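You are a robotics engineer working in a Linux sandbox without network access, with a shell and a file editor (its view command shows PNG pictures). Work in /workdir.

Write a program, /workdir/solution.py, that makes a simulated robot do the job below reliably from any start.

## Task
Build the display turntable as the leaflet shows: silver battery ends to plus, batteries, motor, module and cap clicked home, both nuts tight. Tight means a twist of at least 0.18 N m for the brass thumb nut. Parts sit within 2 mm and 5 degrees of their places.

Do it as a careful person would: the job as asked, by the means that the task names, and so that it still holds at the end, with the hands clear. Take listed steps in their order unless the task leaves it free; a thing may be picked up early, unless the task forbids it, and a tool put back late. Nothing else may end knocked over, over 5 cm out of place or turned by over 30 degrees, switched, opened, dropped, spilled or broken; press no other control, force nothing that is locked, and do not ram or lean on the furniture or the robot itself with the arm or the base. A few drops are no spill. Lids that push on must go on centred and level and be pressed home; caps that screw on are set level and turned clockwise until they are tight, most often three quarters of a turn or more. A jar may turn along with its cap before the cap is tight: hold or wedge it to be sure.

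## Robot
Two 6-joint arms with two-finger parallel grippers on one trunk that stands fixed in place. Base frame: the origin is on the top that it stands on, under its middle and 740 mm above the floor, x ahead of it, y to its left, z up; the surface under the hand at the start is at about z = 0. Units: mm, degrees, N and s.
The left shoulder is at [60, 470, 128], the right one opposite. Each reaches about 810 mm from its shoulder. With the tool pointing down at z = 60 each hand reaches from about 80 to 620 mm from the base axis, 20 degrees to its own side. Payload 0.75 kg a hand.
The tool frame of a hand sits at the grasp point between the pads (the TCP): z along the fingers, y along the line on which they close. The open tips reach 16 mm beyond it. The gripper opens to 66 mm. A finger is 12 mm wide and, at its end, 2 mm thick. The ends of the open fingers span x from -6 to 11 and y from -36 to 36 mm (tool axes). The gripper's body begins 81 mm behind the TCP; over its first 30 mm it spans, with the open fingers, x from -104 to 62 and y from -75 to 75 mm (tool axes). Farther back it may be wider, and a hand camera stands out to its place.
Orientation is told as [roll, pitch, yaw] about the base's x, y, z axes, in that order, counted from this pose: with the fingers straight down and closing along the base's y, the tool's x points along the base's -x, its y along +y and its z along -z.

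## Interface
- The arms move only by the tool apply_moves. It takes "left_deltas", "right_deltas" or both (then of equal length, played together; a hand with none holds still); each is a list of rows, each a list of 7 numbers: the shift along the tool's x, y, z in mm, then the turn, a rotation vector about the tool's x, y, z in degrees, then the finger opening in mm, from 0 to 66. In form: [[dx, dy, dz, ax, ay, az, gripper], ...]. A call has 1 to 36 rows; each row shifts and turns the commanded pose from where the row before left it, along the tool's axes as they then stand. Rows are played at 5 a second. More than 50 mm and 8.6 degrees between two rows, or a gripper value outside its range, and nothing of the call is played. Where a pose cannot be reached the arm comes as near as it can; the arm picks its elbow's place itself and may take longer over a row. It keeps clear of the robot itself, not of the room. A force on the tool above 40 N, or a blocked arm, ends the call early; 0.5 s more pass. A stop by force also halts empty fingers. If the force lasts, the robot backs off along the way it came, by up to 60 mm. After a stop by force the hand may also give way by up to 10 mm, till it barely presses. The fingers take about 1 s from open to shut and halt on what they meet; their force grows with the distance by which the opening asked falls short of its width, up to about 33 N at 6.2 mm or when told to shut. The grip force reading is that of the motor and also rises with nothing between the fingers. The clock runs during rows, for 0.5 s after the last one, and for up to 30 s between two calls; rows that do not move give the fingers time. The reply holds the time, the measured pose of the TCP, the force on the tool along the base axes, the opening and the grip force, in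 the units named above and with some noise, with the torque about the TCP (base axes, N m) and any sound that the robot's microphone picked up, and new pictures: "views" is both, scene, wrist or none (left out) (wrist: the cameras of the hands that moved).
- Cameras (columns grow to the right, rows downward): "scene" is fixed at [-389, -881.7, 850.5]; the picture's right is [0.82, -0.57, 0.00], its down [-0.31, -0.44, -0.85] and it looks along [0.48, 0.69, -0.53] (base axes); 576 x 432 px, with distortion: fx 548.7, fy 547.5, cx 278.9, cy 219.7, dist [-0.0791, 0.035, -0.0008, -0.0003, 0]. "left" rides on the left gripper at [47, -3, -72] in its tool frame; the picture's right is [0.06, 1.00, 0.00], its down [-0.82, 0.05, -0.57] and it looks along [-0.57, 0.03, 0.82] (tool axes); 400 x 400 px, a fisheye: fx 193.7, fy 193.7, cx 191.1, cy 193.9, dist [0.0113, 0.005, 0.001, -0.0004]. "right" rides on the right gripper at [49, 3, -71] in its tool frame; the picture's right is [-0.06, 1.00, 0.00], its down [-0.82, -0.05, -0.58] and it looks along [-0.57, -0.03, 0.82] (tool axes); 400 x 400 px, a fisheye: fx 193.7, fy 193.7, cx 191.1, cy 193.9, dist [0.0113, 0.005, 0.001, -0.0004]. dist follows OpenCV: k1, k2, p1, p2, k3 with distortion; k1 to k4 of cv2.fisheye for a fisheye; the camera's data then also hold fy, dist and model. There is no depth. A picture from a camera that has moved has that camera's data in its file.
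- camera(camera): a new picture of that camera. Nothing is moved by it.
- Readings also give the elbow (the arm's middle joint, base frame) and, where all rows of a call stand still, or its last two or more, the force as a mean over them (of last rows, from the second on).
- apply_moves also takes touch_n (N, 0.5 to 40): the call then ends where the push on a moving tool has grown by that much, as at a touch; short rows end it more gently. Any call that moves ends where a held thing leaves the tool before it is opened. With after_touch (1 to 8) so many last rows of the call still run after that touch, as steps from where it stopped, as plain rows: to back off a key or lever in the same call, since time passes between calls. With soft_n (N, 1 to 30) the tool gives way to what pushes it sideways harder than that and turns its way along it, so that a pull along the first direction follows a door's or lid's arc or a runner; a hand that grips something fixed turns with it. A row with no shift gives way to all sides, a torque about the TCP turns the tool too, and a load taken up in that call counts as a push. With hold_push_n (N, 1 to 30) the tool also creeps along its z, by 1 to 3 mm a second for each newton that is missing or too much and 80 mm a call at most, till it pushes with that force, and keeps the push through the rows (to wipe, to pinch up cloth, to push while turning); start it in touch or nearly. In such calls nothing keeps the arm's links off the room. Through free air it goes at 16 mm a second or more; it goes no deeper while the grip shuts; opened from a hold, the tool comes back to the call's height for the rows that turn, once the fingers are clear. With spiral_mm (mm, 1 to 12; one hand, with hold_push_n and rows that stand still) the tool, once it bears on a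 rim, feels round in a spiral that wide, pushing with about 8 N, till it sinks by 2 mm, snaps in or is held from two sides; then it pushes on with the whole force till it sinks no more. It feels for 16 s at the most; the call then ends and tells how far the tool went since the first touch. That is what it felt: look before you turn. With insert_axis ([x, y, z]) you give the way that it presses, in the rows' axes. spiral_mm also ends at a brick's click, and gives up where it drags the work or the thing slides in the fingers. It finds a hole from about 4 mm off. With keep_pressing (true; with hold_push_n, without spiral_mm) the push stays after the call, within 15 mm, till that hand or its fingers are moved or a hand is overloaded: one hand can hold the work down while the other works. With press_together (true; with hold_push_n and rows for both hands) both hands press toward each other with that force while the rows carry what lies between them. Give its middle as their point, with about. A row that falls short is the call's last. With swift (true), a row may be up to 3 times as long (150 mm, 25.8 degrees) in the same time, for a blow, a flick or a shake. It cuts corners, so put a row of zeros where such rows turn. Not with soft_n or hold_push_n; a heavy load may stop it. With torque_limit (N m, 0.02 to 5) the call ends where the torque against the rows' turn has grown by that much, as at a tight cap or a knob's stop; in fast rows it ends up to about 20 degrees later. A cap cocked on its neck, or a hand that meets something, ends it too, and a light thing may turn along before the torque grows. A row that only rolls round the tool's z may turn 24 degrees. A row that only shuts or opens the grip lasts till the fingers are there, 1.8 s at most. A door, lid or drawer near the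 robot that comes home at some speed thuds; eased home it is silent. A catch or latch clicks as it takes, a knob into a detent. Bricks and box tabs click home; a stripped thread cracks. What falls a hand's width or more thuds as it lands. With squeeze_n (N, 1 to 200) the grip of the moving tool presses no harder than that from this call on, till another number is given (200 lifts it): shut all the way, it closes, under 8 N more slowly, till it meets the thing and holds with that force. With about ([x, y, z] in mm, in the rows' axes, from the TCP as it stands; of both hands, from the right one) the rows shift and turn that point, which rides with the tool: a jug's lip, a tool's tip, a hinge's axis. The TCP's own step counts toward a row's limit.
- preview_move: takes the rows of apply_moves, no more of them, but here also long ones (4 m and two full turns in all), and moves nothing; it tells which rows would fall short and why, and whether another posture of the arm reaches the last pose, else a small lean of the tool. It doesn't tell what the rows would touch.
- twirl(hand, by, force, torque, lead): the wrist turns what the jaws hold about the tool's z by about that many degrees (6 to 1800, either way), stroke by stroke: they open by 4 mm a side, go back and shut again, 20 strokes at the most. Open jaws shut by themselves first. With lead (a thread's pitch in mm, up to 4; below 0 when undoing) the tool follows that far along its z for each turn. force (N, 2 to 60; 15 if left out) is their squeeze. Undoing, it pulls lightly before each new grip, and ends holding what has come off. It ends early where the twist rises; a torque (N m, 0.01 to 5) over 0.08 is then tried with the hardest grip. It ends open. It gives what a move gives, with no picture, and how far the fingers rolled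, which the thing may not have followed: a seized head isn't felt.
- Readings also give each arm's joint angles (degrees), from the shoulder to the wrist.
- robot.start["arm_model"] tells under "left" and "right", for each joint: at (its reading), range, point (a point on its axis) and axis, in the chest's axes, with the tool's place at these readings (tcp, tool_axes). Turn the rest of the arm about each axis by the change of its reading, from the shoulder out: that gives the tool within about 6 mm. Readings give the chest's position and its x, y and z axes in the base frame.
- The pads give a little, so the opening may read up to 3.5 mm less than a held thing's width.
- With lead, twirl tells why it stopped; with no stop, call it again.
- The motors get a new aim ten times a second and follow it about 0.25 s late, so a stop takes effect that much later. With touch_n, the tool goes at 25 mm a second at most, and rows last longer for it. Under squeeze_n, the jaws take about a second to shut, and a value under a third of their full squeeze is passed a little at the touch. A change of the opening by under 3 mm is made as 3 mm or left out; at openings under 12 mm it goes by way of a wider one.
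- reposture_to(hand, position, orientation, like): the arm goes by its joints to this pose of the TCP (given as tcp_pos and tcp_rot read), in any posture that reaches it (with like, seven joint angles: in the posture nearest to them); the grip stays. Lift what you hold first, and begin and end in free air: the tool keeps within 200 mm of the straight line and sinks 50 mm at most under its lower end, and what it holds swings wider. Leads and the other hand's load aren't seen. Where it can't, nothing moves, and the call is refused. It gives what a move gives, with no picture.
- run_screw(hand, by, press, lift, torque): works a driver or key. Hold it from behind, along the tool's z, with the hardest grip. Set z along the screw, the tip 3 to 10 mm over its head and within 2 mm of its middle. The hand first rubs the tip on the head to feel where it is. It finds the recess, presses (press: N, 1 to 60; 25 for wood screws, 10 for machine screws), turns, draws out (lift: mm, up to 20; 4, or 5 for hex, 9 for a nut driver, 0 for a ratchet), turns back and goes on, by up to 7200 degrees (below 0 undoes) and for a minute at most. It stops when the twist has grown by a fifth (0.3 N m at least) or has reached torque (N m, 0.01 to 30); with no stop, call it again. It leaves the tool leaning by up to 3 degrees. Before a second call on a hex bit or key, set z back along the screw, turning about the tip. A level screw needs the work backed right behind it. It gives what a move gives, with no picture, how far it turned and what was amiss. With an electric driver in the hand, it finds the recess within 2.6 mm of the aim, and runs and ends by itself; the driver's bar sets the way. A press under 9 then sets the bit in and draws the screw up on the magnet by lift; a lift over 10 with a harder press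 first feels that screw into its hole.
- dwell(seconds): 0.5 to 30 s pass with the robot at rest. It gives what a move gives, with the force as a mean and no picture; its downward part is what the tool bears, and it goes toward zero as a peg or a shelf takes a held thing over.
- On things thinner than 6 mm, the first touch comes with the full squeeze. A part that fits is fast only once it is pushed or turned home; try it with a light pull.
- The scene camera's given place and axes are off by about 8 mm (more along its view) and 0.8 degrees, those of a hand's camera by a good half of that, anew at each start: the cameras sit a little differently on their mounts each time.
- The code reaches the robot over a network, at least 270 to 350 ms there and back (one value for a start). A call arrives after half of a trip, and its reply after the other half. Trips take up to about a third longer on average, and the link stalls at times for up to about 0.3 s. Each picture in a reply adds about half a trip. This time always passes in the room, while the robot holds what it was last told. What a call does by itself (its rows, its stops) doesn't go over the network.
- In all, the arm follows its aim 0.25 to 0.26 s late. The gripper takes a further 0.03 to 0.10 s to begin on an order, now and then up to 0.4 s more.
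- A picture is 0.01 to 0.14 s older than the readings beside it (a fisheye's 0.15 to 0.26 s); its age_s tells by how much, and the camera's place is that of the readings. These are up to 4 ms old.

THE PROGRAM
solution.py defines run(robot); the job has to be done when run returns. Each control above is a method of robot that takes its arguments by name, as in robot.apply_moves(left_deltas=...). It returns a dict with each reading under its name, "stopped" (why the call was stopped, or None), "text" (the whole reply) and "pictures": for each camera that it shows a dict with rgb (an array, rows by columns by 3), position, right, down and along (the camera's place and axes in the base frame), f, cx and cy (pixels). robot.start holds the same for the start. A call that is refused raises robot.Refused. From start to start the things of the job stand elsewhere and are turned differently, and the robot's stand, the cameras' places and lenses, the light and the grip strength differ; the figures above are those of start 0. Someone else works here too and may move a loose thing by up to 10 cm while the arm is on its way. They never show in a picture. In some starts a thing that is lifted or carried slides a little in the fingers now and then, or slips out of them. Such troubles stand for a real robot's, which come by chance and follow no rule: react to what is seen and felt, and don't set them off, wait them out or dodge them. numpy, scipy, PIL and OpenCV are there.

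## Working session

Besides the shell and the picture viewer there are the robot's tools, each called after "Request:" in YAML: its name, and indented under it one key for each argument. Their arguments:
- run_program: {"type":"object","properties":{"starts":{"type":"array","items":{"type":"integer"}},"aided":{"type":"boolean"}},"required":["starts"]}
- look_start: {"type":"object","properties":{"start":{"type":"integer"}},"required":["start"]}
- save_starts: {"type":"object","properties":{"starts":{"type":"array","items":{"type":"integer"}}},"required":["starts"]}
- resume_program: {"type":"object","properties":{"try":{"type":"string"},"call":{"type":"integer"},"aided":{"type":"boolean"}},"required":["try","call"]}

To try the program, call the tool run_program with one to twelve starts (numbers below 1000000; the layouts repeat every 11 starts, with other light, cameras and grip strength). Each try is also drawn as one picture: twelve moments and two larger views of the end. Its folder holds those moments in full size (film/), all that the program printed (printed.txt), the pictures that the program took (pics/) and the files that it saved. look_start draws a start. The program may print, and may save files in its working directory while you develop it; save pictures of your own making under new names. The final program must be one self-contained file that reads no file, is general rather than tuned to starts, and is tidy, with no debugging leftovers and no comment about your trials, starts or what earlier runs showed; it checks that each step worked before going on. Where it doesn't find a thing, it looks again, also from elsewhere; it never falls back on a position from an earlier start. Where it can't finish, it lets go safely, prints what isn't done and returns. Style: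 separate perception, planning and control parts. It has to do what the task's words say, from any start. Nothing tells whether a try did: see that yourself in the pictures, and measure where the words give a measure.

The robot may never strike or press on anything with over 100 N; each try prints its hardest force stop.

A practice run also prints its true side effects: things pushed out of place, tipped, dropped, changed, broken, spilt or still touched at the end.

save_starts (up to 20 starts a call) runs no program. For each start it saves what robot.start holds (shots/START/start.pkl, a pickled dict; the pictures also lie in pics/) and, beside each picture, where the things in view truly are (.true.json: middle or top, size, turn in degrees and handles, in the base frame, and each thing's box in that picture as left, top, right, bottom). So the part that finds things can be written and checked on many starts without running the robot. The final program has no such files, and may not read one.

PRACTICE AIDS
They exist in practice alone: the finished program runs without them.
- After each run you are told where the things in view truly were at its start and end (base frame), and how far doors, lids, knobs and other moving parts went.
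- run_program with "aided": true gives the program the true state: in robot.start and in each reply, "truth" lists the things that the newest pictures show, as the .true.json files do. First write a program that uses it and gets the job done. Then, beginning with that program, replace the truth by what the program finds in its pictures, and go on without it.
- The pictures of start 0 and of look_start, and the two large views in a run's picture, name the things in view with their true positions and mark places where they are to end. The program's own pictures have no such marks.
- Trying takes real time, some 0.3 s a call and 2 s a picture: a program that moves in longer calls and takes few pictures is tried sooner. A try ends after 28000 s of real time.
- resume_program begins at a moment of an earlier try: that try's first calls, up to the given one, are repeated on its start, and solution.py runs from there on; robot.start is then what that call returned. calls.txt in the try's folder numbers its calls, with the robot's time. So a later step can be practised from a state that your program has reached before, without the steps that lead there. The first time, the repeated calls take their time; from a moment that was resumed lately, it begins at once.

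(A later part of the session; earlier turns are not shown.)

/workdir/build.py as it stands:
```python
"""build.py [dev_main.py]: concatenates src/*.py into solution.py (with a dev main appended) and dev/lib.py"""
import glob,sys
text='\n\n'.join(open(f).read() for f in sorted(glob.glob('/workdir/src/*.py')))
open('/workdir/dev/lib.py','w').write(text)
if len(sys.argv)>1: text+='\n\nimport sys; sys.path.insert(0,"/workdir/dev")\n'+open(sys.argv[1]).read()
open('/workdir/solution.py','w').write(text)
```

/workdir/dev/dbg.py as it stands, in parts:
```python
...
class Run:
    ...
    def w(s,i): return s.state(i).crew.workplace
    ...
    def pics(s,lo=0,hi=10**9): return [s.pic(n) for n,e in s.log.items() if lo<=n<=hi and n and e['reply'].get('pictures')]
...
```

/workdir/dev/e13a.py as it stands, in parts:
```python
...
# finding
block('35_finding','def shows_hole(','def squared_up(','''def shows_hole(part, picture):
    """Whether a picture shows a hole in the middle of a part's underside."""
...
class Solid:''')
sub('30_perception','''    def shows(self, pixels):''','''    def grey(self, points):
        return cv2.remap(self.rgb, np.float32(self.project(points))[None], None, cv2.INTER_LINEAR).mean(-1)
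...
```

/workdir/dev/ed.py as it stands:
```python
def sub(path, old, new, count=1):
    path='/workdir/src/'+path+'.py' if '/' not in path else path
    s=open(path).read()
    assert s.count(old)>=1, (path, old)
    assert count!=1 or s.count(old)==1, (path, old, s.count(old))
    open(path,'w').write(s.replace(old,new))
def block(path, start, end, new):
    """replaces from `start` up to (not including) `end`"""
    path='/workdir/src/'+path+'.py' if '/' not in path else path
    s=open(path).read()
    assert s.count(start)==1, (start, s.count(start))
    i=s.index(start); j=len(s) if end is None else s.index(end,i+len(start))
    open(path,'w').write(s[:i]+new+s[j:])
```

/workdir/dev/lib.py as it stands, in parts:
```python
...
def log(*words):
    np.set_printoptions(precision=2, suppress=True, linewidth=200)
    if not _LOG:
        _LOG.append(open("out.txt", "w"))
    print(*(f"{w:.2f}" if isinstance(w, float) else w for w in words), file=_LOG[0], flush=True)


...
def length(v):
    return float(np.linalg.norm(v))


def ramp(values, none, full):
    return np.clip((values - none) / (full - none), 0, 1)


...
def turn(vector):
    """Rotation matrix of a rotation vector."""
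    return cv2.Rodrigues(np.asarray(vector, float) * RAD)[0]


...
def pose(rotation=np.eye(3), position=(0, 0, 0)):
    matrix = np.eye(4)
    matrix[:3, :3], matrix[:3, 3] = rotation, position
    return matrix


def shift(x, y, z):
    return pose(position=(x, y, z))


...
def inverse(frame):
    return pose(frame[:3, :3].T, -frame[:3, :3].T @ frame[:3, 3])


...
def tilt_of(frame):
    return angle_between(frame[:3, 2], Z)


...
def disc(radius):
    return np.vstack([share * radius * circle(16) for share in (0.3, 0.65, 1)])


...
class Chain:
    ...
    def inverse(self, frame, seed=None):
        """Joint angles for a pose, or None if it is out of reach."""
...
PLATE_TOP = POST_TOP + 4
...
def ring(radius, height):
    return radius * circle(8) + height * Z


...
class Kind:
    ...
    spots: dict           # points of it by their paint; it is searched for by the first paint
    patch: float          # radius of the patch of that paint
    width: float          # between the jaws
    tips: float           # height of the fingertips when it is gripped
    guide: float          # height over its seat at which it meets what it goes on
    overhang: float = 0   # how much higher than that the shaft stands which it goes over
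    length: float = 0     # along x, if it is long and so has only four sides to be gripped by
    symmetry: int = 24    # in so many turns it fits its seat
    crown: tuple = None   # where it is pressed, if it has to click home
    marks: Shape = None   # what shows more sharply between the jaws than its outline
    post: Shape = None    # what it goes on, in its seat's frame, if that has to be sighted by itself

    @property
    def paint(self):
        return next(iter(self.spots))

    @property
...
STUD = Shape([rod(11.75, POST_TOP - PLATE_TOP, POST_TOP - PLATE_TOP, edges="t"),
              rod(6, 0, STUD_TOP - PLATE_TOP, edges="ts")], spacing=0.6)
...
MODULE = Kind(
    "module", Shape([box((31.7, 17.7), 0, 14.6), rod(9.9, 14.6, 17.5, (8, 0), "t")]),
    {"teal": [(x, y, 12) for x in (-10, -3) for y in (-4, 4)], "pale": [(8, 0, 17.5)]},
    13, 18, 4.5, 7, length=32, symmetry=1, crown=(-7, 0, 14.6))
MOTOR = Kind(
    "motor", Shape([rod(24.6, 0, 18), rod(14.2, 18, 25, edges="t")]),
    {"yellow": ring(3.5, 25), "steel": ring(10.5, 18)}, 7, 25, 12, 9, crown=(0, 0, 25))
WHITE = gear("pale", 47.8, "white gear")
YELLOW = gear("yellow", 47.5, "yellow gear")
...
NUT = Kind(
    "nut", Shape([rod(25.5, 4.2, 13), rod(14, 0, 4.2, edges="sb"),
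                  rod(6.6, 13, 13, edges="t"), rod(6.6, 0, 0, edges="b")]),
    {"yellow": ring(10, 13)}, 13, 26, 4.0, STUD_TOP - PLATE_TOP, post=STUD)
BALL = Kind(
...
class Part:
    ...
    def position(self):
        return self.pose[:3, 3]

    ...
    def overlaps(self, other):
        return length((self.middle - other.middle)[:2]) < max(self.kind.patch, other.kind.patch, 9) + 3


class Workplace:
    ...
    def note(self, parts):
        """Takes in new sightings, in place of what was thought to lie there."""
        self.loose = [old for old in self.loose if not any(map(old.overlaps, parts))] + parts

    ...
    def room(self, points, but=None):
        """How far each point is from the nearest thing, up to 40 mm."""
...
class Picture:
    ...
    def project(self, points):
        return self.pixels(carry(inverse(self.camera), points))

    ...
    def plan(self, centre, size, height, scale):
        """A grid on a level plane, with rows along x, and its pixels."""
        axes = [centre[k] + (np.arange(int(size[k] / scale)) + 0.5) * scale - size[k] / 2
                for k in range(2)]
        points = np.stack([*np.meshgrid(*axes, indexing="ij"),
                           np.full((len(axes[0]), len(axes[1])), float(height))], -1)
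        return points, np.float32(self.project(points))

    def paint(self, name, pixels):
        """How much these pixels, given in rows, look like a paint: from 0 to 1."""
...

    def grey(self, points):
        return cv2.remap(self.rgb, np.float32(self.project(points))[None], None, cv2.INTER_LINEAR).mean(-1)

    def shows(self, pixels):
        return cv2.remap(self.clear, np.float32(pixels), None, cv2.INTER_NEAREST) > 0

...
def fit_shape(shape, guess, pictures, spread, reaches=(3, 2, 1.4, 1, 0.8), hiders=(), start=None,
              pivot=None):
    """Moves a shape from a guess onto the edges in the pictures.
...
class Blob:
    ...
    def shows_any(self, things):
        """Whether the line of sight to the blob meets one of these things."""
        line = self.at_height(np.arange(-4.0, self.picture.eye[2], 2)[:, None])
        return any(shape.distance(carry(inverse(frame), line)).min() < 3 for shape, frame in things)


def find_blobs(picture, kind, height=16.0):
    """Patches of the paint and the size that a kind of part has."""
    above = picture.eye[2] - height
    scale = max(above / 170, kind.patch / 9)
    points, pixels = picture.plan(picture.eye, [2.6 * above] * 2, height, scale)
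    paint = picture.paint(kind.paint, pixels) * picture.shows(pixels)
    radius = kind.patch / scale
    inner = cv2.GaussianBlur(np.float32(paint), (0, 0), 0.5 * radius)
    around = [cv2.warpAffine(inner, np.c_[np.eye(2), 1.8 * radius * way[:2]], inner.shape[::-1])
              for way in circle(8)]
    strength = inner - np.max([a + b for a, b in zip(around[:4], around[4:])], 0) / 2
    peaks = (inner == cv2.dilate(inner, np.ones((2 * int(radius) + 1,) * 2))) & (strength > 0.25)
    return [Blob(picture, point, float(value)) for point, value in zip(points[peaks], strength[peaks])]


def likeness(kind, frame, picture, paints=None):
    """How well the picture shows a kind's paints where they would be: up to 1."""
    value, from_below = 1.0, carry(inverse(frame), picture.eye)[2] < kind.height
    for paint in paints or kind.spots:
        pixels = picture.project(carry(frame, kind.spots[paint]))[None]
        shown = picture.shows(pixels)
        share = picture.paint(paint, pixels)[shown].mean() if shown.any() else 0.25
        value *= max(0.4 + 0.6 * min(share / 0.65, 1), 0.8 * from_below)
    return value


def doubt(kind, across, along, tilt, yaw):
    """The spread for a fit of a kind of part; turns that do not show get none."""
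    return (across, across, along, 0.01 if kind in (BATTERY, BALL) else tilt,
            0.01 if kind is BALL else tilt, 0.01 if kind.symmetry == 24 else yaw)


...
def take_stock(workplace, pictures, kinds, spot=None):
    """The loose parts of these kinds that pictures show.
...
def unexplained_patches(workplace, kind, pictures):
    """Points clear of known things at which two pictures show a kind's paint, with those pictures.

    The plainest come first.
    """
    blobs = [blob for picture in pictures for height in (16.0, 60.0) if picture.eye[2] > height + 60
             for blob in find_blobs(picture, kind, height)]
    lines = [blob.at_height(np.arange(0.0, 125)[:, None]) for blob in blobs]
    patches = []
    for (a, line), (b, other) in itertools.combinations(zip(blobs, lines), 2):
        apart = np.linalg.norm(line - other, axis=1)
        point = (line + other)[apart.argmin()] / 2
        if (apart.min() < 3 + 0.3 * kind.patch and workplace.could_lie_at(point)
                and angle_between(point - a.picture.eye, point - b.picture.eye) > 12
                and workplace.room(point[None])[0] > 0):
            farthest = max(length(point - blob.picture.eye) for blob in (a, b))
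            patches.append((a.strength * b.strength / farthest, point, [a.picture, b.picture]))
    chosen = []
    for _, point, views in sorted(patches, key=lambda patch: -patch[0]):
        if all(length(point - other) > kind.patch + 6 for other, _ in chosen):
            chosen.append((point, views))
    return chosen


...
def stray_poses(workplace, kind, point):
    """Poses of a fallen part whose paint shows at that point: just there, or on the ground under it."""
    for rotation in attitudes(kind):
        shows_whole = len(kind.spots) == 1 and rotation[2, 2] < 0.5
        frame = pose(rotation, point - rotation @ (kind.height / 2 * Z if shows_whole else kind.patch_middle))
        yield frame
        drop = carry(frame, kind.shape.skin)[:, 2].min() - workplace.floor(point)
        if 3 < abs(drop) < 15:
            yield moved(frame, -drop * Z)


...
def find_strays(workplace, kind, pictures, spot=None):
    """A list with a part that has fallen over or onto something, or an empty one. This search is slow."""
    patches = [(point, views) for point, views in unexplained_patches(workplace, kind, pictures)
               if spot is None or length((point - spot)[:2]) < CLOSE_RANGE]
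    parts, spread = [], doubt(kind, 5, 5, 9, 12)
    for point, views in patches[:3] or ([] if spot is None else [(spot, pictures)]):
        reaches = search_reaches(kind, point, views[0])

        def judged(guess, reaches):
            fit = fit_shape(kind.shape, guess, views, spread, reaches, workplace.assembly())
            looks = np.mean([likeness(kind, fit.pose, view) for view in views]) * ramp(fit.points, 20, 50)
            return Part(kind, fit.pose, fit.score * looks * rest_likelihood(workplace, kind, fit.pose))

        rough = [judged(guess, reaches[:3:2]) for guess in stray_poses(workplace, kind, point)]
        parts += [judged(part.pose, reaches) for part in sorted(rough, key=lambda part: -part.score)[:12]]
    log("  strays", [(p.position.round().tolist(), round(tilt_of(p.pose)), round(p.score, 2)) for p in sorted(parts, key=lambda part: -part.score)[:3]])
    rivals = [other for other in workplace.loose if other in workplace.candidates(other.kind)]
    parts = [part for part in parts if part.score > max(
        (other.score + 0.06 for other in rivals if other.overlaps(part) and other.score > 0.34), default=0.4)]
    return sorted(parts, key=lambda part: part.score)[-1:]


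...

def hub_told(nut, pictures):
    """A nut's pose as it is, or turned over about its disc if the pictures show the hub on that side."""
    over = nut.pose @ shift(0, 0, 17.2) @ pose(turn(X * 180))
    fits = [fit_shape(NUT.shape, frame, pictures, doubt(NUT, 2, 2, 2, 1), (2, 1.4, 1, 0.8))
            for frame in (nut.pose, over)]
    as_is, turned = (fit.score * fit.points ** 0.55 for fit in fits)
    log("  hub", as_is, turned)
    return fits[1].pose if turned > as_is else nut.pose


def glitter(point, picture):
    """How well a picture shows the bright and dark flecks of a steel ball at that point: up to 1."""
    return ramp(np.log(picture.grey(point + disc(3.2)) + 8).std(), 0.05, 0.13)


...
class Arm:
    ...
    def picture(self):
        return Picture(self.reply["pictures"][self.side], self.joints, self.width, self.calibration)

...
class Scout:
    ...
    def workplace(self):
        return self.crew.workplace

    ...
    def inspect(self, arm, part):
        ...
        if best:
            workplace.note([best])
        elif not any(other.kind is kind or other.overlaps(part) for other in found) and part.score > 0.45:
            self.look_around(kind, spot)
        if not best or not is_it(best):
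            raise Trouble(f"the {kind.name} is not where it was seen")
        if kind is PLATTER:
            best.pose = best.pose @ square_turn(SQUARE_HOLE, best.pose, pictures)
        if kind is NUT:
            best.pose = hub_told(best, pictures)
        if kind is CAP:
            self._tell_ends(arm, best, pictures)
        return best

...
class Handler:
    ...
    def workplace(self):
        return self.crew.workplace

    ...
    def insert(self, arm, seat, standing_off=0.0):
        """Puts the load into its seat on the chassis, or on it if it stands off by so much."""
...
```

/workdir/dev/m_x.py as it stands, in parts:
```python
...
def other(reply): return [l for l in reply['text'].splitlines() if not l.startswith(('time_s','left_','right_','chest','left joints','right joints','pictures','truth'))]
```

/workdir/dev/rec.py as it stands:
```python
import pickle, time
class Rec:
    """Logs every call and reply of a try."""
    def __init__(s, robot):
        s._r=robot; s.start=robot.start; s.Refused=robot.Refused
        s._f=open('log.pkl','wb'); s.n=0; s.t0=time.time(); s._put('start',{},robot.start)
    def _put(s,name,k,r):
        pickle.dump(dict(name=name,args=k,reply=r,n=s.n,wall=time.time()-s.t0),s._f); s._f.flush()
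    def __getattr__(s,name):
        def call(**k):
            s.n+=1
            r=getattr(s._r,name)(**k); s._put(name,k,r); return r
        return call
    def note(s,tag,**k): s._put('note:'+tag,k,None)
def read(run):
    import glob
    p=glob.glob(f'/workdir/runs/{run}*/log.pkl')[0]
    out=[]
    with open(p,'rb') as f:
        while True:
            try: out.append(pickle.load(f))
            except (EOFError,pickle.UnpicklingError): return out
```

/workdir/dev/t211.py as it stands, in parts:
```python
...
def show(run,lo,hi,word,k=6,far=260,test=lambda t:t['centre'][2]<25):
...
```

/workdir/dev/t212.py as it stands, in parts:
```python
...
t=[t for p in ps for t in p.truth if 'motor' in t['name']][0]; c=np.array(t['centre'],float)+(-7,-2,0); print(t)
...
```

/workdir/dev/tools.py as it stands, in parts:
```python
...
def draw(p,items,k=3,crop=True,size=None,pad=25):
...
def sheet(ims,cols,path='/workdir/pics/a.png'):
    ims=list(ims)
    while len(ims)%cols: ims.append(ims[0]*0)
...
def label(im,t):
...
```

View /workdir/pics/a.png

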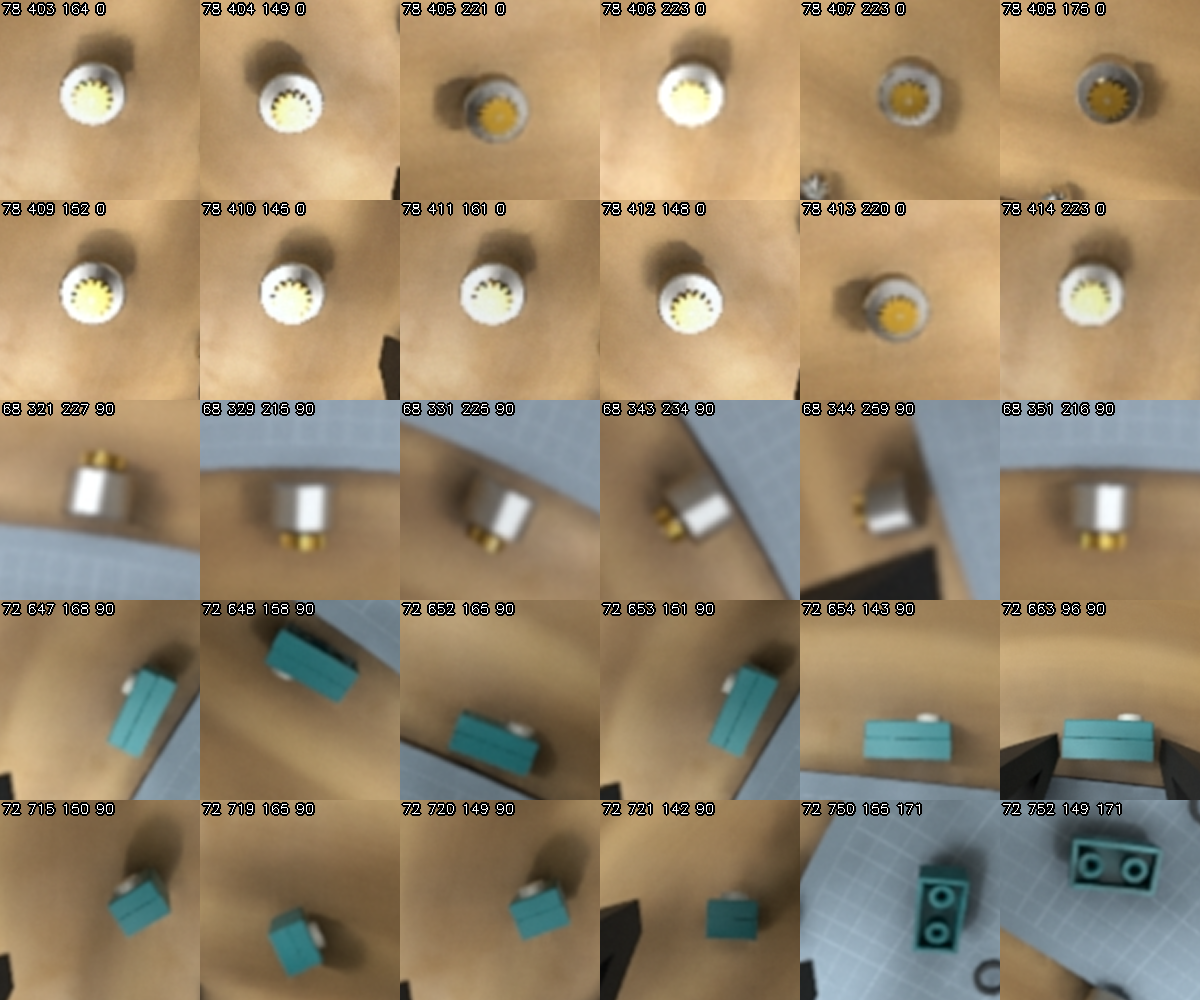

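```bash
cd /workdir && cat dev/ed.py && grep -n "SURVEY\|strays\|inspect\|TROUBLE\|STEP 3\|FAILED" runs/041_start68*/out.txt | sed -n 1,60p | cut -c1-260 | awk '/STEP 3/,/FAILED/'; ls dev/t2*.py | tail -8
```

```text
def sub(path, old, new, count=1):
    path='/workdir/src/'+path+'.py' if '/' not in path else path
    s=open(path).read()
    assert s.count(old)>=1, (path, old)
    assert count!=1 or s.count(old)==1, (path, old, s.count(old))
    open(path,'w').write(s.replace(old,new))
def block(path, start, end, new):
    """replaces from `start` up to (not including) `end`"""
    path='/workdir/src/'+path+'.py' if '/' not in path else path
    s=open(path).read()
    assert s.count(start)==1, (start, s.count(start))
    i=s.index(start); j=len(s) if end is None else s.index(end,i+len(start))
    open(path,'w').write(s[:i]+new+s[j:])
151:STEP 3 motor call 315 sim 635.10 wall 525.35 cpu 89.42
152:  inspect left [('nut', [204.5, 72.9, 6.2], 48, np.float64(0.53)), ('ball', [240.0, 135.9, 10.7], 0, np.float64(0.44))]
153:  strays [([192.0, 42.0, 25.0], 155, np.float64(0.14)), ([189.0, 50.0, 21.0], 152, np.float64(0.13)), ([189.0, 50.0, 21.0], 152, np.float64(0.13))]
154:TROUBLE the motor is not where it was seen
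157:SURVEY 17 [('platter', [410.0, -218.0, 10.0], np.float64(0.79)), ('red gear', [349.0, -350.0, 10.0], np.float64(0.71)), ('blue gear', [435.0, -335.0, 10.0], np.float64(0.74)), ('top plate', [418.0, 283.0, 10.0], np.float64(0.69)), ('white gear', [264.0, -2
158:  strays [([203.0, -93.0, 118.0], 178, np.float64(0.39)), ([207.0, -102.0, 98.0], 49, np.float64(0.28)), ([207.0, -102.0, 98.0], 49, np.float64(0.27))]
159:SURVEY 20 [('platter', [407.0, -218.0, 12.0], np.float64(0.79)), ('red gear', [349.0, -350.0, 10.0], np.float64(0.77)), ('blue gear', [434.0, -335.0, 10.0], np.float64(0.72)), ('top plate', [418.0, 283.0, 11.0], np.float64(0.69)), ('white gear', [264.0, -2
160:  strays [([195.0, 84.0, 19.0], 119, np.float64(0.41)), ([197.0, 75.0, 20.0], 157, np.float64(0.41)), ([195.0, 83.0, 18.0], 119, np.float64(0.37))]
161:TROUBLE no motor is to be seen
164:SURVEY 22 [('platter', [410.0, -218.0, 10.0], np.float64(0.81)), ('red gear', [349.0, -350.0, 10.0], np.float64(0.75)), ('blue gear', [434.0, -335.0, 10.0], np.float64(0.75)), ('top plate', [418.0, 282.0, 10.0], np.float64(0.7)), ('white gear', [264.0, -21
165:  strays [([198.0, 71.0, 25.0], 179, np.float64(0.43)), ([199.0, 70.0, 28.0], 164, np.float64(0.28)), ([194.0, 94.0, 27.0], 156, np.float64(0.28))]
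166:SURVEY 16 [('platter', [410.0, -218.0, 10.0], np.float64(0.8)), ('red gear', [349.0, -350.0, 10.0], np.float64(0.77)), ('blue gear', [435.0, -335.0, 10.0], np.float64(0.75)), ('top plate', [417.0, 284.0, 11.0], np.float64(0.67)), ('white gear', [264.0, -21
167:  strays [([199.0, -202.0, 23.0], 142, np.float64(0.37)), ([199.0, -203.0, 22.0], 148, np.float64(0.35)), ([191.0, -203.0, 25.0], 146, np.float64(0.31))]
168:TROUBLE no motor is to be seen
171:SURVEY 17 [('platter', [410.0, -218.0, 10.0], np.float64(0.81)), ('red gear', [349.0, -350.0, 10.0], np.float64(0.72)), ('blue gear', [435.0, -335.0, 10.0], np.float64(0.75)), ('top plate', [418.0, 283.0, 10.0], np.float64(0.69)), ('white gear', [264.0, -2
172:  strays [([200.0, -109.0, 40.0], 149, np.float64(0.33)), ([199.0, -109.0, 40.0], 148, np.float64(0.33)), ([214.0, -117.0, 38.0], 170, np.float64(0.31))]
173:SURVEY 20 [('platter', [410.0, -218.0, 10.0], np.float64(0.8)), ('red gear', [349.0, -351.0, 10.0], np.float64(0.76)), ('blue gear', [433.0, -335.0, 10.0], np.float64(0.73)), ('top plate', [418.0, 283.0, 11.0], np.float64(0.7)), ('white gear', [264.0, -210
174:  strays [([195.0, 80.0, 25.0], 142, np.float64(0.43)), ([194.0, 84.0, 22.0], 123, np.float64(0.4)), ([194.0, 83.0, 20.0], 122, np.float64(0.38))]
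175:TROUBLE no motor is to be seen
178:SURVEY 22 [('platter', [410.0, -218.0, 10.0], np.float64(0.81)), ('red gear', [349.0, -350.0, 10.0], np.float64(0.74)), ('blue gear', [435.0, -335.0, 10.0], np.float64(0.75)), ('top plate', [418.0, 283.0, 10.0], np.float64(0.71)), ('white gear', [264.0, -2
179:  inspect right [('white gear', [239.9, -266.9, 9.1], 0, np.float64(0.44)), ('white gear', [264.4, -210.3, 11.3], 0, np.float64(0.41)), ('yellow gear', [209.4, -131.0, 8.4], 0, np.float64(0.73)), ('nut', [202.3, -209.9, 5.7], 48, np.float64(0.53))]
180:  strays [([201.0, -214.0, 36.0], 164, np.float64(0.29)), ([193.0, -213.0, 37.0], 141, np.float64(0.2)), ([193.0, -213.0, 38.0], 144, np.float64(0.19))]
181:TROUBLE the motor is not where it was seen
182:SURVEY 16 [('platter', [410.0, -218.0, 10.0], np.float64(0.81)), ('red gear', [350.0, -349.0, 10.0], np.float64(0.75)), ('blue gear', [435.0, -335.0, 10.0], np.float64(0.76)), ('top plate', [417.0, 284.0, 11.0], np.float64(0.69)), ('white gear', [240.0, -2
183:  strays [([188.0, -210.0, 26.0], 165, np.float64(0.38)), ([194.0, -211.0, 27.0], 167, np.float64(0.36)), ([200.0, -203.0, 24.0], 141, np.float64(0.35))]
186:SURVEY 17 [('platter', [410.0, -218.0, 10.0], np.float64(0.8)), ('red gear', [349.0, -350.0, 10.0], np.float64(0.72)), ('blue gear', [435.0, -335.0, 10.0], np.float64(0.75)), ('top plate', [418.0, 283.0, 10.0], np.float64(0.69)), ('white gear', [240.0, -26
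187:  strays [([213.0, -128.0, 28.0], 148, np.float64(0.3)), ([213.0, -128.0, 28.0], 151, np.float64(0.3)), ([201.0, -121.0, 31.0], 127, np.float64(0.28))]
188:TROUBLE no motor is to be seen
189:SURVEY 20 [('platter', [407.0, -219.0, 11.0], np.float64(0.81)), ('red gear', [350.0, -350.0, 9.0], np.float64(0.77)), ('blue gear', [434.0, -335.0, 10.0], np.float64(0.73)), ('top plate', [419.0, 283.0, 10.0], np.float64(0.69)), ('white gear', [240.0, -26
190:  strays [([196.0, 77.0, 23.0], 146, np.float64(0.38)), ([194.0, 83.0, 18.0], 120, np.float64(0.36)), ([195.0, 84.0, 17.0], 112, np.float64(0.34))]
193:SURVEY 22 [('platter', [410.0, -218.0, 10.0], np.float64(0.81)), ('red gear', [349.0, -350.0, 10.0], np.float64(0.73)), ('blue gear', [434.0, -335.0, 10.0], np.float64(0.76)), ('top plate', [418.0, 283.0, 10.0], np.float64(0.7)), ('white gear', [239.0, -26
194:  strays [([198.0, 71.0, 25.0], 173, np.float64(0.48)), ([198.0, 71.0, 25.0], 179, np.float64(0.47)), ([200.0, 74.0, 25.0], 169, np.float64(0.37))]
195:TROUBLE no motor is to be seen
196:FAILED no motor is to be seen
dev/t212.py
dev/t22.py
dev/t23.py
dev/t24.py
dev/t25.py
dev/t26.py
dev/t27.py
dev/t28.py
```

```bash
cd /workdir/dev && cat t212.py; cat > t213.py <<'E'
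from dbg import *
import sys
R=Run('041_start68',315,560); w=R.w(3)
ps=R.pics(315,560)
groups=[];cur=[]
import re
# split into surveys by hand height
ns=[p.n for p in ps if p.eye[2]>200]; print(len(ps),ns[:5],ns[-5:])
c=np.array([194,205,13.])
pickle.dump(1,open('/dev/null','wb'))
for p in ps:
    if p.eye[2]>150 and p.shows(p.project(c+disc(12))[None]).all() and length(p.eye-c)<330:
        T=[t for t in p.truth if 'motor' in t['name']]
        out=[]
        for h in (16.,):
            above=p.eye[2]-h; scale=max(above/170,7/9)
            pts,px=p.plan(c,[60,60],h,scale); pa=p.paint('yellow',px)
            out.append(round(float(cv2.GaussianBlur(np.float32(pa),(0,0),3.5/scale).max()),2))
        print(p.n,p.side,round(length(p.eye-c)),out,[t['centre'] for t in T])
E
python3 t213.py | head -50
```

```text
from dbg import *
import lib; lib.log=lambda *a:print(*a)
R=Run('041_start68',315,460); w=R.w(3); ps=R.pics(316,460)
t=[t for p in ps for t in p.truth if 'motor' in t['name']][0]; c=np.array(t['centre'],float)+(-7,-2,0); print(t)
print([(p.kind.name,p.position.round()) for p in w.loose if p.kind in (NUT,MOTOR,YELLOW)])
for p in ps:
    if length(p.eye-c)<300 and p.shows(p.project(c+disc(12))[None]).all():
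        b=[b for b in find_blobs(p,MOTOR) if length(b.point-c)<25]
        print(p.n,round(length(p.eye-c)),[(x.point.round(),round(x.strength,2)) for x in b])
for lo,hi in ((321,341),(342,365),(366,390)):
    q=[p for p in ps if lo<=p.n<=hi]
    print([(x.round(),round(w.room(x[None])[0])) for x,_ in unexplained_patches(w,MOTOR,q)])
181 [318, 319, 320, 321, 323] [554, 555, 557, 558, 559]
318 left 262 [0.18] [[194.0, 205.0, 13.0]]
321 left 227 [0.2] [[194.0, 205.0, 13.0]]
328 left 267 [0.2] [[194.0, 205.0, 13.0]]
329 left 215 [0.23] [[194.0, 205.0, 13.0]]
331 left 225 [0.22] [[194.0, 205.0, 13.0]]
343 left 234 [0.31] [[194.0, 205.0, 13.0]]
344 left 259 [0.01] [[194.0, 205.0, 13.0]]
349 left 306 [0.0] [[194.0, 205.0, 13.0]]
350 left 268 [0.2] [[194.0, 205.0, 13.0]]
351 left 216 [0.27] [[194.0, 205.0, 13.0]]
353 left 226 [0.17] [[194.0, 205.0, 13.0]]
373 left 224 [0.21] [[194.0, 205.0, 13.0]]
375 left 279 [0.0] [[194.0, 205.0, 13.0]]
383 left 272 [0.17] [[194.0, 205.0, 13.0]]
384 left 215 [0.28] [[194.0, 205.0, 13.0]]
386 left 226 [0.23] [[194.0, 205.0, 13.0]]
402 left 226 [0.31] [[194.0, 205.0, 13.0]]
421 left 268 [0.17] [[194.0, 205.0, 13.0]]
424 left 225 [0.2] [[194.0, 205.0, 13.0]]
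431 left 268 [0.25] [[194.0, 205.0, 13.0]]
432 left 216 [0.16] [[194.0, 205.0, 13.0]]
434 left 225 [0.21] [[194.0, 205.0, 13.0]]
446 left 234 [0.3] [[194.0, 205.0, 13.0]]
447 left 259 [0.01] [[194.0, 205.0, 13.0]]
452 left 307 [0.01] [[194.0, 205.0, 13.0]]
453 left 268 [0.08] [[194.0, 205.0, 13.0]]
454 left 215 [0.34] [[194.0, 205.0, 13.0]]
456 left 225 [0.16] [[194.0, 205.0, 13.0]]
476 left 224 [0.26] [[194.0, 205.0, 13.0]]
478 left 280 [0.05] [[194.0, 205.0, 13.0]]
486 left 268 [0.21] [[194.0, 205.0, 13.0]]
487 left 216 [0.27] [[194.0, 205.0, 13.0]]
489 left 225 [0.19] [[194.0, 205.0, 13.0]]
507 left 225 [0.24] [[194.0, 205.0, 13.0]]
526 left 268 [0.11] [[194.0, 205.0, 13.0]]
529 left 226 [0.21] [[194.0, 205.0, 13.0]]
536 left 267 [0.24] [[194.0, 205.0, 13.0]]
537 left 216 [0.31] [[194.0, 205.0, 13.0]]
539 left 224 [0.2] [[194.0, 205.0, 13.0]]
551 left 234 [0.27] [[194.0, 205.0, 13.0]]
552 left 259 [0.01] [[194.0, 205.0, 13.0]]
557 left 306 [0.05] [[194.0, 205.0, 13.0]]
558 left 268 [0.1] [[194.0, 205.0, 13.0]]
559 left 216 [0.19] [[194.0, 205.0, 13.0]]
```

```bash
cd /workdir && cat > /tmp/e.py <<'E'
import sys; sys.path.insert(0,'/workdir/dev')
from ed import *
sub('35_finding','def find_blobs(picture, kind, height=16.0):','def find_blobs(picture, kind, height=16.0, least=0.25):')
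sub('35_finding','& (strength > 0.25)','& (strength > least)')
sub('35_finding','''    blobs = [blob for picture in pictures for height in (16.0, 60.0) if picture.eye[2] > height + 60
             for blob in find_blobs(picture, kind, height)]
''','''    alike = [(part.kind.shape, part.pose) for part in workplace.loose + workplace.built
             if part.kind.paint == kind.paint and part.score > 0.45]
    blobs = [blob for picture in pictures for height in (16.0, 60.0) if picture.eye[2] > height + 60
             for blob in find_blobs(picture, kind, height, 0.13 if kind is MOTOR else 0.25)
             if not blob.shows_any(alike)]
''')
sub('35_finding','''    for point, views in patches[:3] or ([] if spot is None else [(spot, pictures)]):
''','''    if spot is not None and all(length(point - spot) > 15 for point, _ in patches[:3]):
        patches.insert(0, (spot, pictures))
    for point, views in patches[:3]:
''')
sub('35_finding','''        share = picture.paint(paint, pixels)[shown].mean() if shown.any() else 0.25
''','''        shares = np.maximum(picture.paint(paint, pixels), 0.5 * picture.glare(pixels) * (paint == "yellow"))
        share = shares[shown].mean() if shown.any() else 0.25
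''')
sub('30_perception','''    def grey(self, points):
''','''    def glare(self, pixels):
        return ramp(cv2.remap(self.rgb, np.float32(pixels), None, cv2.INTER_LINEAR)[..., :2].min(-1), 230, 245)

    def grey(self, points):
''')
sub('35_finding','shows_whole = len(kind.spots) == 1 and rotation[2, 2] < 0.5','shows_whole = kind is not MOTOR and rotation[2, 2] < 0.5')
E
python3 /tmp/e.py; python3 build.py dev/m_full.py; cd dev; cat > t214.py <<'E'
from dbg import *
import lib,time; lib.log=lambda *a:print(*a)
R=Run('041_start68',315,560); w=R.w(3); ps=R.pics(316,560)
for lo,hi in ((321,341),(342,365),(366,390),(391,410),(414,435),(436,460)):
    q=[p for p in ps if lo<=p.n<=hi and p.eye[2]>150]
    w.loose=[]; w.note(take_stock(w,q,[NUT,YELLOW,MOTOR])); t=time.time()
    print(len(q),[(p.kind.name,p.position.round(),round(p.score,2)) for p in w.loose])
    print([(x.round(),round(w.room(x[None])[0])) for x,_ in unexplained_patches(w,MOTOR,q)][:6])
    print([(p.position.round(),tilt_of(p.pose),p.score) for p in find_strays(w,MOTOR,q)],time.time()-t)
E
python3 t214.py | sed 's/np.float64//g;s/array//g' | cut -c1-260
```

```text
14 [('yellow gear', ([ 210., -133.,   10.]), (0.8)), ('nut', ([204.,  74.,   3.]), (0.62)), ('nut', ([ 203., -210.,    6.]), (0.62))]
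[(([178., 207.,  16.]), 40)]
  strays [([204.0, 202.0, 16.0], 111, (0.27)), ([208.0, 207.0, 24.0], 90, (0.27)), ([204.0, 202.0, 16.0], 111, (0.27))]
[] 4.358348846435547
18 [('yellow gear', ([ 210., -132.,   10.]), (0.74)), ('nut', ([ 203., -211.,    6.]), (0.6)), ('nut', ([205.,  72.,   7.]), (0.54))]
[(([178., 206.,  12.]), 40)]
  strays [([193.0, 209.0, 24.0], 152, (0.33)), ([193.0, 209.0, 24.0], 151, (0.33)), ([204.0, 202.0, 18.0], 112, (0.3))]
[] 5.147200345993042
18 [('yellow gear', ([ 209., -132.,   10.]), (0.79)), ('nut', ([ 203., -210.,    6.]), (0.61)), ('nut', ([204.,  73.,   3.]), (0.5))]
[(([177., 205.,   7.]), 40)]
  strays [([200.0, 202.0, 11.0], 90, (0.27)), ([204.0, 203.0, 17.0], 110, (0.26)), ([191.0, 217.0, 22.0], 130, (0.24))]
[] 5.414514541625977
15 [('yellow gear', ([ 209., -133.,   10.]), (0.8)), ('nut', ([ 202., -210.,    5.]), (0.63)), ('nut', ([204.,  74.,   4.]), (0.61))]
[]
  strays []
[] 2.9326422214508057
15 [('yellow gear', ([ 210., -132.,   10.]), (0.78)), ('nut', ([205.,  73.,   5.]), (0.52)), ('nut', ([ 203., -209.,    8.]), (0.39))]
[(([178., 208.,  15.]), 40), (([177., 206.,   0.]), 40)]
  strays [([204.0, 203.0, 14.0], 110, (0.29)), ([204.0, 204.0, 15.0], 110, (0.28)), ([205.0, 212.0, 38.0], 107, (0.27))]
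[] 7.217309236526489
19 [('yellow gear', ([ 209., -132.,   10.]), (0.8)), ('nut', ([ 202., -210.,    6.]), (0.63)), ('nut', ([205.,  72.,   8.]), (0.53))]
[(([178., 206.,  12.]), 40)]
  strays [([204.0, 203.0, 17.0], 112, (0.31)), ([204.0, 203.0, 17.0], 112, (0.31)), ([203.0, 209.0, 21.0], 112, (0.3))]
[] 4.973756313323975
```

```bash
cd /workdir && grep -H "DROP" runs/04[01]_start*/out.txt | sed 's/runs\///;s/\/out.txt//' | grep "motor\|module" | cut -c1-130; grep -A3 -H "STEP 3" runs/04[01]_start*/out.txt | grep "strays" | sed 's/np.float64//g' | cut -c1-200
```

```text
040_start56:DROP motor [-47.81 403.6 ] 3.60 [([313.0, 521.0, 17.0], 45)]
040_start56:DROP module [-151.25  301.18] 1.25 [([205.0, 409.0, 16.0], 27)]
040_start57:DROP motor [-155.04  240.2 ] 5.04 [([201.0, 250.0, 17.0], 35)]
040_start59:DROP motor [-157.89  267.13] 7.89 [([150.0, 327.0, 17.0], 32)]
040_start62:DROP motor [-153.7    44.77] 3.70 [([202.0, 157.0, 17.0], 43)]
040_start62:DROP module [-21.22 403.73] 3.73 [([339.0, 525.0, 9.0], 90)]
040_start63:DROP motor [-155.08  277.79] 5.08 [([202.0, 389.0, 17.0], 37)]
040_start63:DROP module [-150.86  180.95] 0.86 [([208.0, 290.0, 17.0], 32)]
040_start64:DROP motor [-99.18 409.69] 9.69 [([264.0, 524.0, 16.0], 28)]
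040_start66:DROP motor [-158.64  238.66] 8.64 [([150.0, 349.0, 17.0], 30)]
041_start68:DROP motor [-150.36  188.11] 0.36 [([194.0, 205.0, 13.0], 90)]
041_start69:DROP motor [-153.66   42.07] 3.66 [([152.0, 2.0, 17.0], 40)]
041_start69:DROP module [-150.05  117.54] 0.05 [([155.0, 78.0, 16.0], 27)]
041_start70:DROP motor [-158.27  257.54] 8.27 [([151.0, 318.0, 17.0], 33)]
041_start71:DROP motor [-158.85   89.28] 8.85 [([200.0, 100.0, 17.0], 30)]
041_start71:DROP module [-53.58 405.29] 5.29 [([307.0, 435.0, 9.0], 90)]
041_start72:DROP motor [-150.3   146.92] 0.30 [([153.0, 107.0, 17.0], 50)]
041_start72:DROP module [-155.03  244.34] 5.03 [([146.0, 203.0, 9.0], 90)]
041_start73:DROP motor [-150.73   29.  ] 0.73 [([214.0, 140.0, 22.0], 0)]
041_start73:DROP module [-152.65  296.58] 2.65 [([207.0, 407.0, 16.0], 36)]
041_start74:DROP motor [-69.06 404.3 ] 4.30 [([293.0, 521.0, 17.0], 39)]
041_start74:DROP module [-155.42  192.58] 5.42 [([204.0, 301.0, 15.0], 27)]
041_start75:DROP motor [-155.86   30.28] 5.86 [([201.0, 140.0, 17.0], 34)]
041_start76:DROP motor [-79.34 402.44] 2.44 [([244.0, 383.0, 13.0], 90)]
041_start78:DROP motor [-158.37  260.94] 8.37 [([199.0, 370.0, 16.0], 28)]
041_start78:DROP module [-89.91 404.71] 4.71 [([272.0, 518.0, 16.0], 29)]
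runs/040_start56/out.txt-  strays [([204.0, -203.0, 26.0], 143, (0.28)), ([304.0, 513.0, 9.0], 45, (0.26)), ([226.0, -125.0, 132.0], 106, (0.26))]
runs/040_start62/out.txt-  strays [([194.0, 157.0, 55.0], 173, (0.35)), ([194.0, 156.0, 51.0], 174, (0.35)), ([204.0, 152.0, 4.0], 29, (0.33))]
runs/040_start63/out.txt-  strays [([210.0, 185.0, 24.0], 167, (0.42)), ([203.0, 379.0, 29.0], 111, (0.39)), ([203.0, 382.0, 21.0], 111, (0.35))]
runs/040_start64/out.txt-  strays [([268.0, 528.0, 6.0], 27, (0.37)), ([268.0, 528.0, 7.0], 26, (0.37)), ([268.0, 527.0, 5.0], 29, (0.34))]
runs/040_start66/out.txt-  strays [([180.0, 188.0, 59.0], 163, (0.31)), ([181.0, 187.0, 53.0], 157, (0.27)), ([210.0, -22.0, 38.0], 157, (0.25))]
runs/041_start68/out.txt-  strays [([192.0, 42.0, 25.0], 155, (0.14)), ([189.0, 50.0, 21.0], 152, (0.13)), ([189.0, 50.0, 21.0], 152, (0.13))]
runs/041_start69/out.txt-  strays [([162.0, 1.0, 7.0], 40, (0.48)), ([161.0, 1.0, 7.0], 39, (0.48)), ([162.0, 1.0, 8.0], 41, (0.47))]
runs/041_start70/out.txt-  strays [([165.0, 323.0, 5.0], 36, (0.6)), ([165.0, 323.0, 5.0], 36, (0.59)), ([165.0, 323.0, 5.0], 36, (0.59))]
runs/041_start72/out.txt-  strays [([178.0, 113.0, 9.0], 49, (0.42)), ([177.0, 113.0, 9.0], 48, (0.42)), ([177.0, 113.0, 9.0], 48, (0.42))]
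runs/041_start74/out.txt-  strays [([284.0, 513.0, 6.0], 40, (0.56)), ([284.0, 513.0, 6.0], 40, (0.56)), ([284.0, 513.0, 6.0], 40, (0.55))]
runs/041_start75/out.txt-  strays [([224.0, 148.0, 6.0], 36, (0.58)), ([224.0, 148.0, 6.0], 36, (0.58)), ([224.0, 148.0, 6.0], 36, (0.58))]
runs/041_start76/out.txt-  strays [([245.0, 367.0, 13.0], 104, (0.4)), ([245.0, 367.0, 13.0], 104, (0.4)), ([245.0, 367.0, 14.0], 105, (0.39))]
```

```bash
cd /workdir && cat > /tmp/e.py <<'E'
import sys; sys.path.insert(0,'/workdir/dev')
from ed import *
sub('20_kit','{"yellow": ring(3.5, 25), "steel"','{"yellow": ring(3, 22.5), "steel"')
sub('35_finding','''    parts = [part for part in parts if part.score > max(
        (other.score + 0.06 for other in rivals if other.overlaps(part) and other.score > 0.34), default=0.4)]
''','''    least = 0.22 if spot is None else 0.35  # what is seen from afar gets a closer look
    parts = [part for part in parts if part.score > max(
        (other.score + 0.06 for other in rivals if other.overlaps(part) and other.score > 0.34), default=least)]
''')
E
python3 /tmp/e.py; python3 build.py dev/m_full.py; cd dev; python3 t214.py | sed 's/np.float64//g;s/array//g' | grep strays | cut -c1-260; cat t202.py; grep -n "def rod" -A6 ../src/10_geometry.py; awk '/STEP 3/,/STEP 4/' ../runs/041_start76/out.txt | grep -v "glide\|push" | sed 's/np.float64//g' | cut -c1-200
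```

```text
  strays [([201.0, 208.0, 16.0], 89, (0.31)), ([201.0, 208.0, 16.0], 89, (0.31)), ([199.0, 202.0, 10.0], 84, (0.31))]
  strays [([200.0, 209.0, 15.0], 86, (0.32)), ([193.0, 209.0, 24.0], 151, (0.32)), ([200.0, 202.0, 12.0], 87, (0.32))]
  strays [([199.0, 202.0, 11.0], 84, (0.28)), ([200.0, 202.0, 11.0], 88, (0.27)), ([189.0, 208.0, 29.0], 152, (0.24))]
  strays []
  strays [([200.0, 207.0, 6.0], 87, (0.32)), ([202.0, 207.0, 13.0], 93, (0.31)), ([201.0, 206.0, 12.0], 88, (0.3))]
  strays [([201.0, 201.0, 13.0], 95, (0.3)), ([200.0, 209.0, 15.0], 87, (0.3)), ([200.0, 208.0, 13.0], 86, (0.3))]
from dbg import *
import sys
cases=U(open('motor_cases.pkl','rb')).load()
def true_pose(w,t):
    c=np.array(t['centre'],float)+Z*0; l=carry(inverse(w.mat),c)[:2]; ax=np.argmax(abs(l)-BOARD_SIZE/2)
    hinge=np.cross(Z,w.mat[:3,ax]*np.sign(l[ax])); r=turn(hinge*t['tilt'])
    return pose(r,c-Z-r@(12.5*Z))
if __name__=='__main__':
  ims=[]
  for s,w,ps in cases:
    # best pose from all near pictures
    ps=[p for p in ps if length(p.eye-p.t['centre'])<235]
    g=true_pose(w,ps[0].t); F=fit_shape(MOTOR.shape,g,sorted(ps,key=lambda p:length(p.eye-p.t['centre']))[:6],doubt(MOTOR,5,5,5,1),(5,4,3,2,1.4,1,.8))
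    print(s,gap(g,F.pose),F.score,tilt_of(F.pose))
    for p in ps[:9]:
        f=fit_shape(MOTOR.shape,F.pose,[p],doubt(MOTOR,2,2,3,1),(2,1.4,1,.8))
        bl=[b for b in find_blobs(p,MOTOR) if length(b.at_height(25)-carry(F.pose,25*Z))<14]
        bn=[b for b in find_blobs(p,NUT) if length(b.at_height(25)-carry(F.pose,25*Z))<14]
        r=[recognise(w,MOTOR,b,[p]) for b in bl[:1]]+[recognise(w,NUT,b,[p]) for b in bn[:1]]
        print('  ',p.n,round(length(p.eye-p.t['centre'])),'fit %.2f'%f.score,'y %.2f pale %.2f'%(likeness(MOTOR,f.pose,p,['yellow']),likeness(MOTOR,f.pose,p,['steel'])),[round(b.strength,2) for b in bl],[(x.kind.name,round(float(x.score),2),round(tilt_of(x.pose)),round(length(x.position-F.pose[:3,3]))) for x in r])
        if len(ims)<6*(1+[c[0] for c in cases].index(s)): ims.append(draw(p,[(MOTOR.shape,f.pose)],k=6,size=200,pad=10))
    while len(ims)%6: ims.append(ims[0]*0)
  sheet(ims,6)
173:def rod(diameter, low, high, at=(0, 0), edges="tsb"):
174-    return Solid("rod", *at, low, high, (diameter, diameter), edges)
175-
176-
177-def box(size, low, high, at=(0, 0), edges="tsb", clear=False):
178-    return Solid("box", *at, low, high, size, edges, clear)
179-
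STEP 3 motor call 393 sim 737.20 wall 529.83 cpu 63.73
  inspect left [('cap', [244.2, 373.2, 7.1], 27, (0.35))]
  strays [([245.0, 367.0, 13.0], 104, (0.4)), ([245.0, 367.0, 13.0], 104, (0.4)), ([245.0, 367.0, 14.0], 105, (0.39))]
PLAN motor left 16.10 (104.0, 25) (array([141.58,  93.05,  15.36]), 102.0)
  track [ 1.99  1.64  0.67 -0.13 -0.26  0.  ] 0.28 0.22 117
TROUBLE the motor has moved
  inspect left []
  strays [([244.0, 369.0, 10.0], 90, (0.48)), ([244.0, 369.0, 10.0], 90, (0.47)), ([245.0, 369.0, 12.0], 91, (0.45))]
PLAN motor left 11.62 (69.0, 25) (array([421.52,  90.  ,  15.21]), 25.999999999999996)
  track [-2.26 -0.47  0.73 -0.3   0.06 -0.  ] 0.56 0.45 86
  track [ 0.2   0.54  0.48 -0.2   0.2  -0.  ] 0.46 0.37 84
  miss [ 0.07  0.63 -0.41] [ 1.33 -0.6   2.72]
  closed 24.50 [ 1.14 -0.11  2.22]
  inhand [-0.05  0.22  0.38  0.6  -2.07 -0.04] 0.52 0.50
    pic 677 held [20.38  0.04 18.44] tilt 26.17 w 24.50 [([429.0, 95.0, 55.0], 26)] 
  inspect left [('motor', [425.3, 91.3, 7.1], 0, (0.58))]
PLAN motor left 1.11 (6.0, 25) None
  track [ 0.19 -0.18  0.09  0.47  0.4   0.  ] 0.56 0.56 126
  track [ 0.03  0.31  0.17  0.35  0.32 -0.  ] 0.48 0.48 115
  miss [-0.71 -0.15 -0.09] [-0.46  1.46  2.32]
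  closed 24.50 [0.55 0.37 4.38]
  inhand [ 0.05  0.13  0.01  0.03  0.02 -0.01] 0.53 0.55
    pic 707 held [ 3.69  0.07 28.07] tilt 0.96 w 24.50 [([279.0, -51.0, 76.0], 3)] 
  chassis [ 0.   -0.46  0.08 -0.08 -0.04 -0.1 ] 0.63 453
  at [-0.04  1.13  9.61]
  at [-0.41  0.13  9.7 ]
  down 4.60 
  chassis [ 0.01  0.    0.27  0.   -0.    0.06] 0.66 987
  seated [ 0.08  0.82  0.42  0.69 -1.19  0.  ] 0.65 1.00 190
STEP 4 white gear call 734 sim 1005.00 wall 699.53 cpu 83.99
```

```bash
cd /workdir && cat > /tmp/e.py <<'E'
import sys; sys.path.insert(0,'/workdir/dev')
from ed import *
block('35_finding','def hub_told(','def glitter(','''def right_way_round(part, pictures):
    """Of the poses in which a part's body would look alike, the one whose small features show."""
    kind, middle = part.kind, shift(0, 0, part.kind.waist)
    axes = [0 * X, X] if kind.is_round else [0 * X, X, Y, Z]
    fits = [fit_shape(kind.shape, part.pose @ middle @ pose(turn(180 * axis)) @ inverse(middle), pictures,
                      doubt(kind, 2, 2, 2, 2), (2, 1.4, 1, 0.8)) for axis in axes]
    scores = [fit.score * fit.points ** 0.55 for fit in fits]
    log("  ends", np.array(scores))
    return part.pose if np.argmax(scores) == 0 else fits[np.argmax(scores)].pose


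''')
sub('60_crew','''        if kind is NUT:
            best.pose = hub_told(best, pictures)
''','''        if kind is NUT or (kind is MODULE and best.has_tumbled):
            best.pose = right_way_round(best, pictures)
''')
sub('20_kit','''    crown: tuple = None ''','''    waist: float = 0      # height of the middle of its body, if that looks the same upside down
    crown: tuple = None ''')
sub('20_kit','13, 18, 4.5, 7, length=32, symmetry=1, crown','13, 18, 4.5, 7, length=32, symmetry=1, waist=7.3, crown')
sub('20_kit','STUD_TOP - PLATE_TOP, post=STUD)','STUD_TOP - PLATE_TOP, waist=8.6, post=STUD)')
E
python3 /tmp/e.py; python3 build.py dev/m_full.py; cd dev; cat > t215.py <<'E'
from dbg import *
import lib; lib.log=lambda *a:None
import sys
# close views of lying modules: stray search + ends test
ims=[]
for run,lo,hi in (('041_start72',600,760),('041_start71',250,700),('040_start62',250,600)):
    R=Run(run,lo,hi); w=R.w(2); ps=R.pics(lo,hi)
    w.loose=[p for p in w.loose if p.kind is not MODULE]
    for a,b in zip(ps,ps[1:]):
        T=[t for t in a.truth if 'module' in t['name'] and t['tilt']>65 and t['centre'][2]<30]
        if T and a.side==b.side and b.n-a.n<=2 and all(135<length(p.eye-T[0]['centre'])<175 and p.fingers.opening>60 for p in (a,b)) :
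            c=np.array(T[0]['centre'],float); s=find_strays(w,MODULE,[a,b],c)
            if not s: print(run,a.n,'none'); continue
            p=s[0]; kind=MODULE; middle=shift(0,0,7.3)
            fits=[fit_shape(kind.shape,p.pose@middle@pose(turn(180*ax))@inverse(middle),[a,b],doubt(kind,2,2,2,2),(2,1.4,1,.8)) for ax in (0*X,X,Y,Z)]
            print(run,a.n,T[0]['tilt'],round(p.score,2),round(tilt_of(p.pose)),[(round(f.score*f.points**.55,1),round(float(np.mean([likeness(kind,f.pose,q) for q in (a,b)])),2)) for f in fits])
            ims+=[label(draw(q,[(MODULE.shape,p.pose)],k=6,size=200,pad=10),str(q.n)) for q in (a,b)]
while len(ims)%6: ims.append(ims[0]*0)
sheet(ims,6)
E
grep -n "class Fingers" -A14 ../src/10_geometry.py | head -30; python3 t215.py 2>&1 | sed 's/np.float64//g' | tail -20
```

```text
265:class Fingers:
266-    """The two wedge-shaped fingers, in the tool's frame."""
267-
268-    # Cross-sections: z, least and greatest x, and inner and outer y beyond half the opening.
269-    SECTIONS = np.array([[16.0, -1.6, 8.6, -0.1, 1.5],
270-                         [-24.0, -16.7, 16.2, 4.2, 19.5],
271-                         [-48.0, -23.0, 29.0, 3.5, 27.0],
272-                         [-70.0, -24.0, 29.0, 3.0, 29.0]])
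273-    TIP_Z = 16.0
274-    PAD = np.array([1.5, 0.0, 12.0])  # the point between them that takes a part's middle
275-    TIP = np.array([3.5, 0.0, TIP_Z])  # the point with which they press when shut
276-    grain, swell = 0.0, 0.001
277-
278-    def __init__(self, opening):
279-        self.opening = opening
Still running in the background as job /tmp/bash_jobs.1000/49633f3da351 (pid 14278).
```

```bash
sleep 30; ps aux | grep t215 | head -3; free -m; cat /tmp/bash_jobs.1000/49633f3da351/stdout | tail -20
```

```text
agent    14309  0.0  0.0   4320  2644 ?        S    08:37   0:00 grep t215
               total        used        free      shared  buff/cache   available
Mem:            3984         551        3371          13         303        3433
Swap:              0           0           0
265:class Fingers:
266-    """The two wedge-shaped fingers, in the tool's frame."""
267-
268-    # Cross-sections: z, least and greatest x, and inner and outer y beyond half the opening.
269-    SECTIONS = np.array([[16.0, -1.6, 8.6, -0.1, 1.5],
270-                         [-24.0, -16.7, 16.2, 4.2, 19.5],
271-                         [-48.0, -23.0, 29.0, 3.5, 27.0],
272-                         [-70.0, -24.0, 29.0, 3.0, 29.0]])
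273-    TIP_Z = 16.0
274-    PAD = np.array([1.5, 0.0, 12.0])  # the point between them that takes a part's middle
275-    TIP = np.array([3.5, 0.0, TIP_Z])  # the point with which they press when shut
276-    grain, swell = 0.0, 0.001
277-
278-    def __init__(self, opening):
279-        self.opening = opening
```

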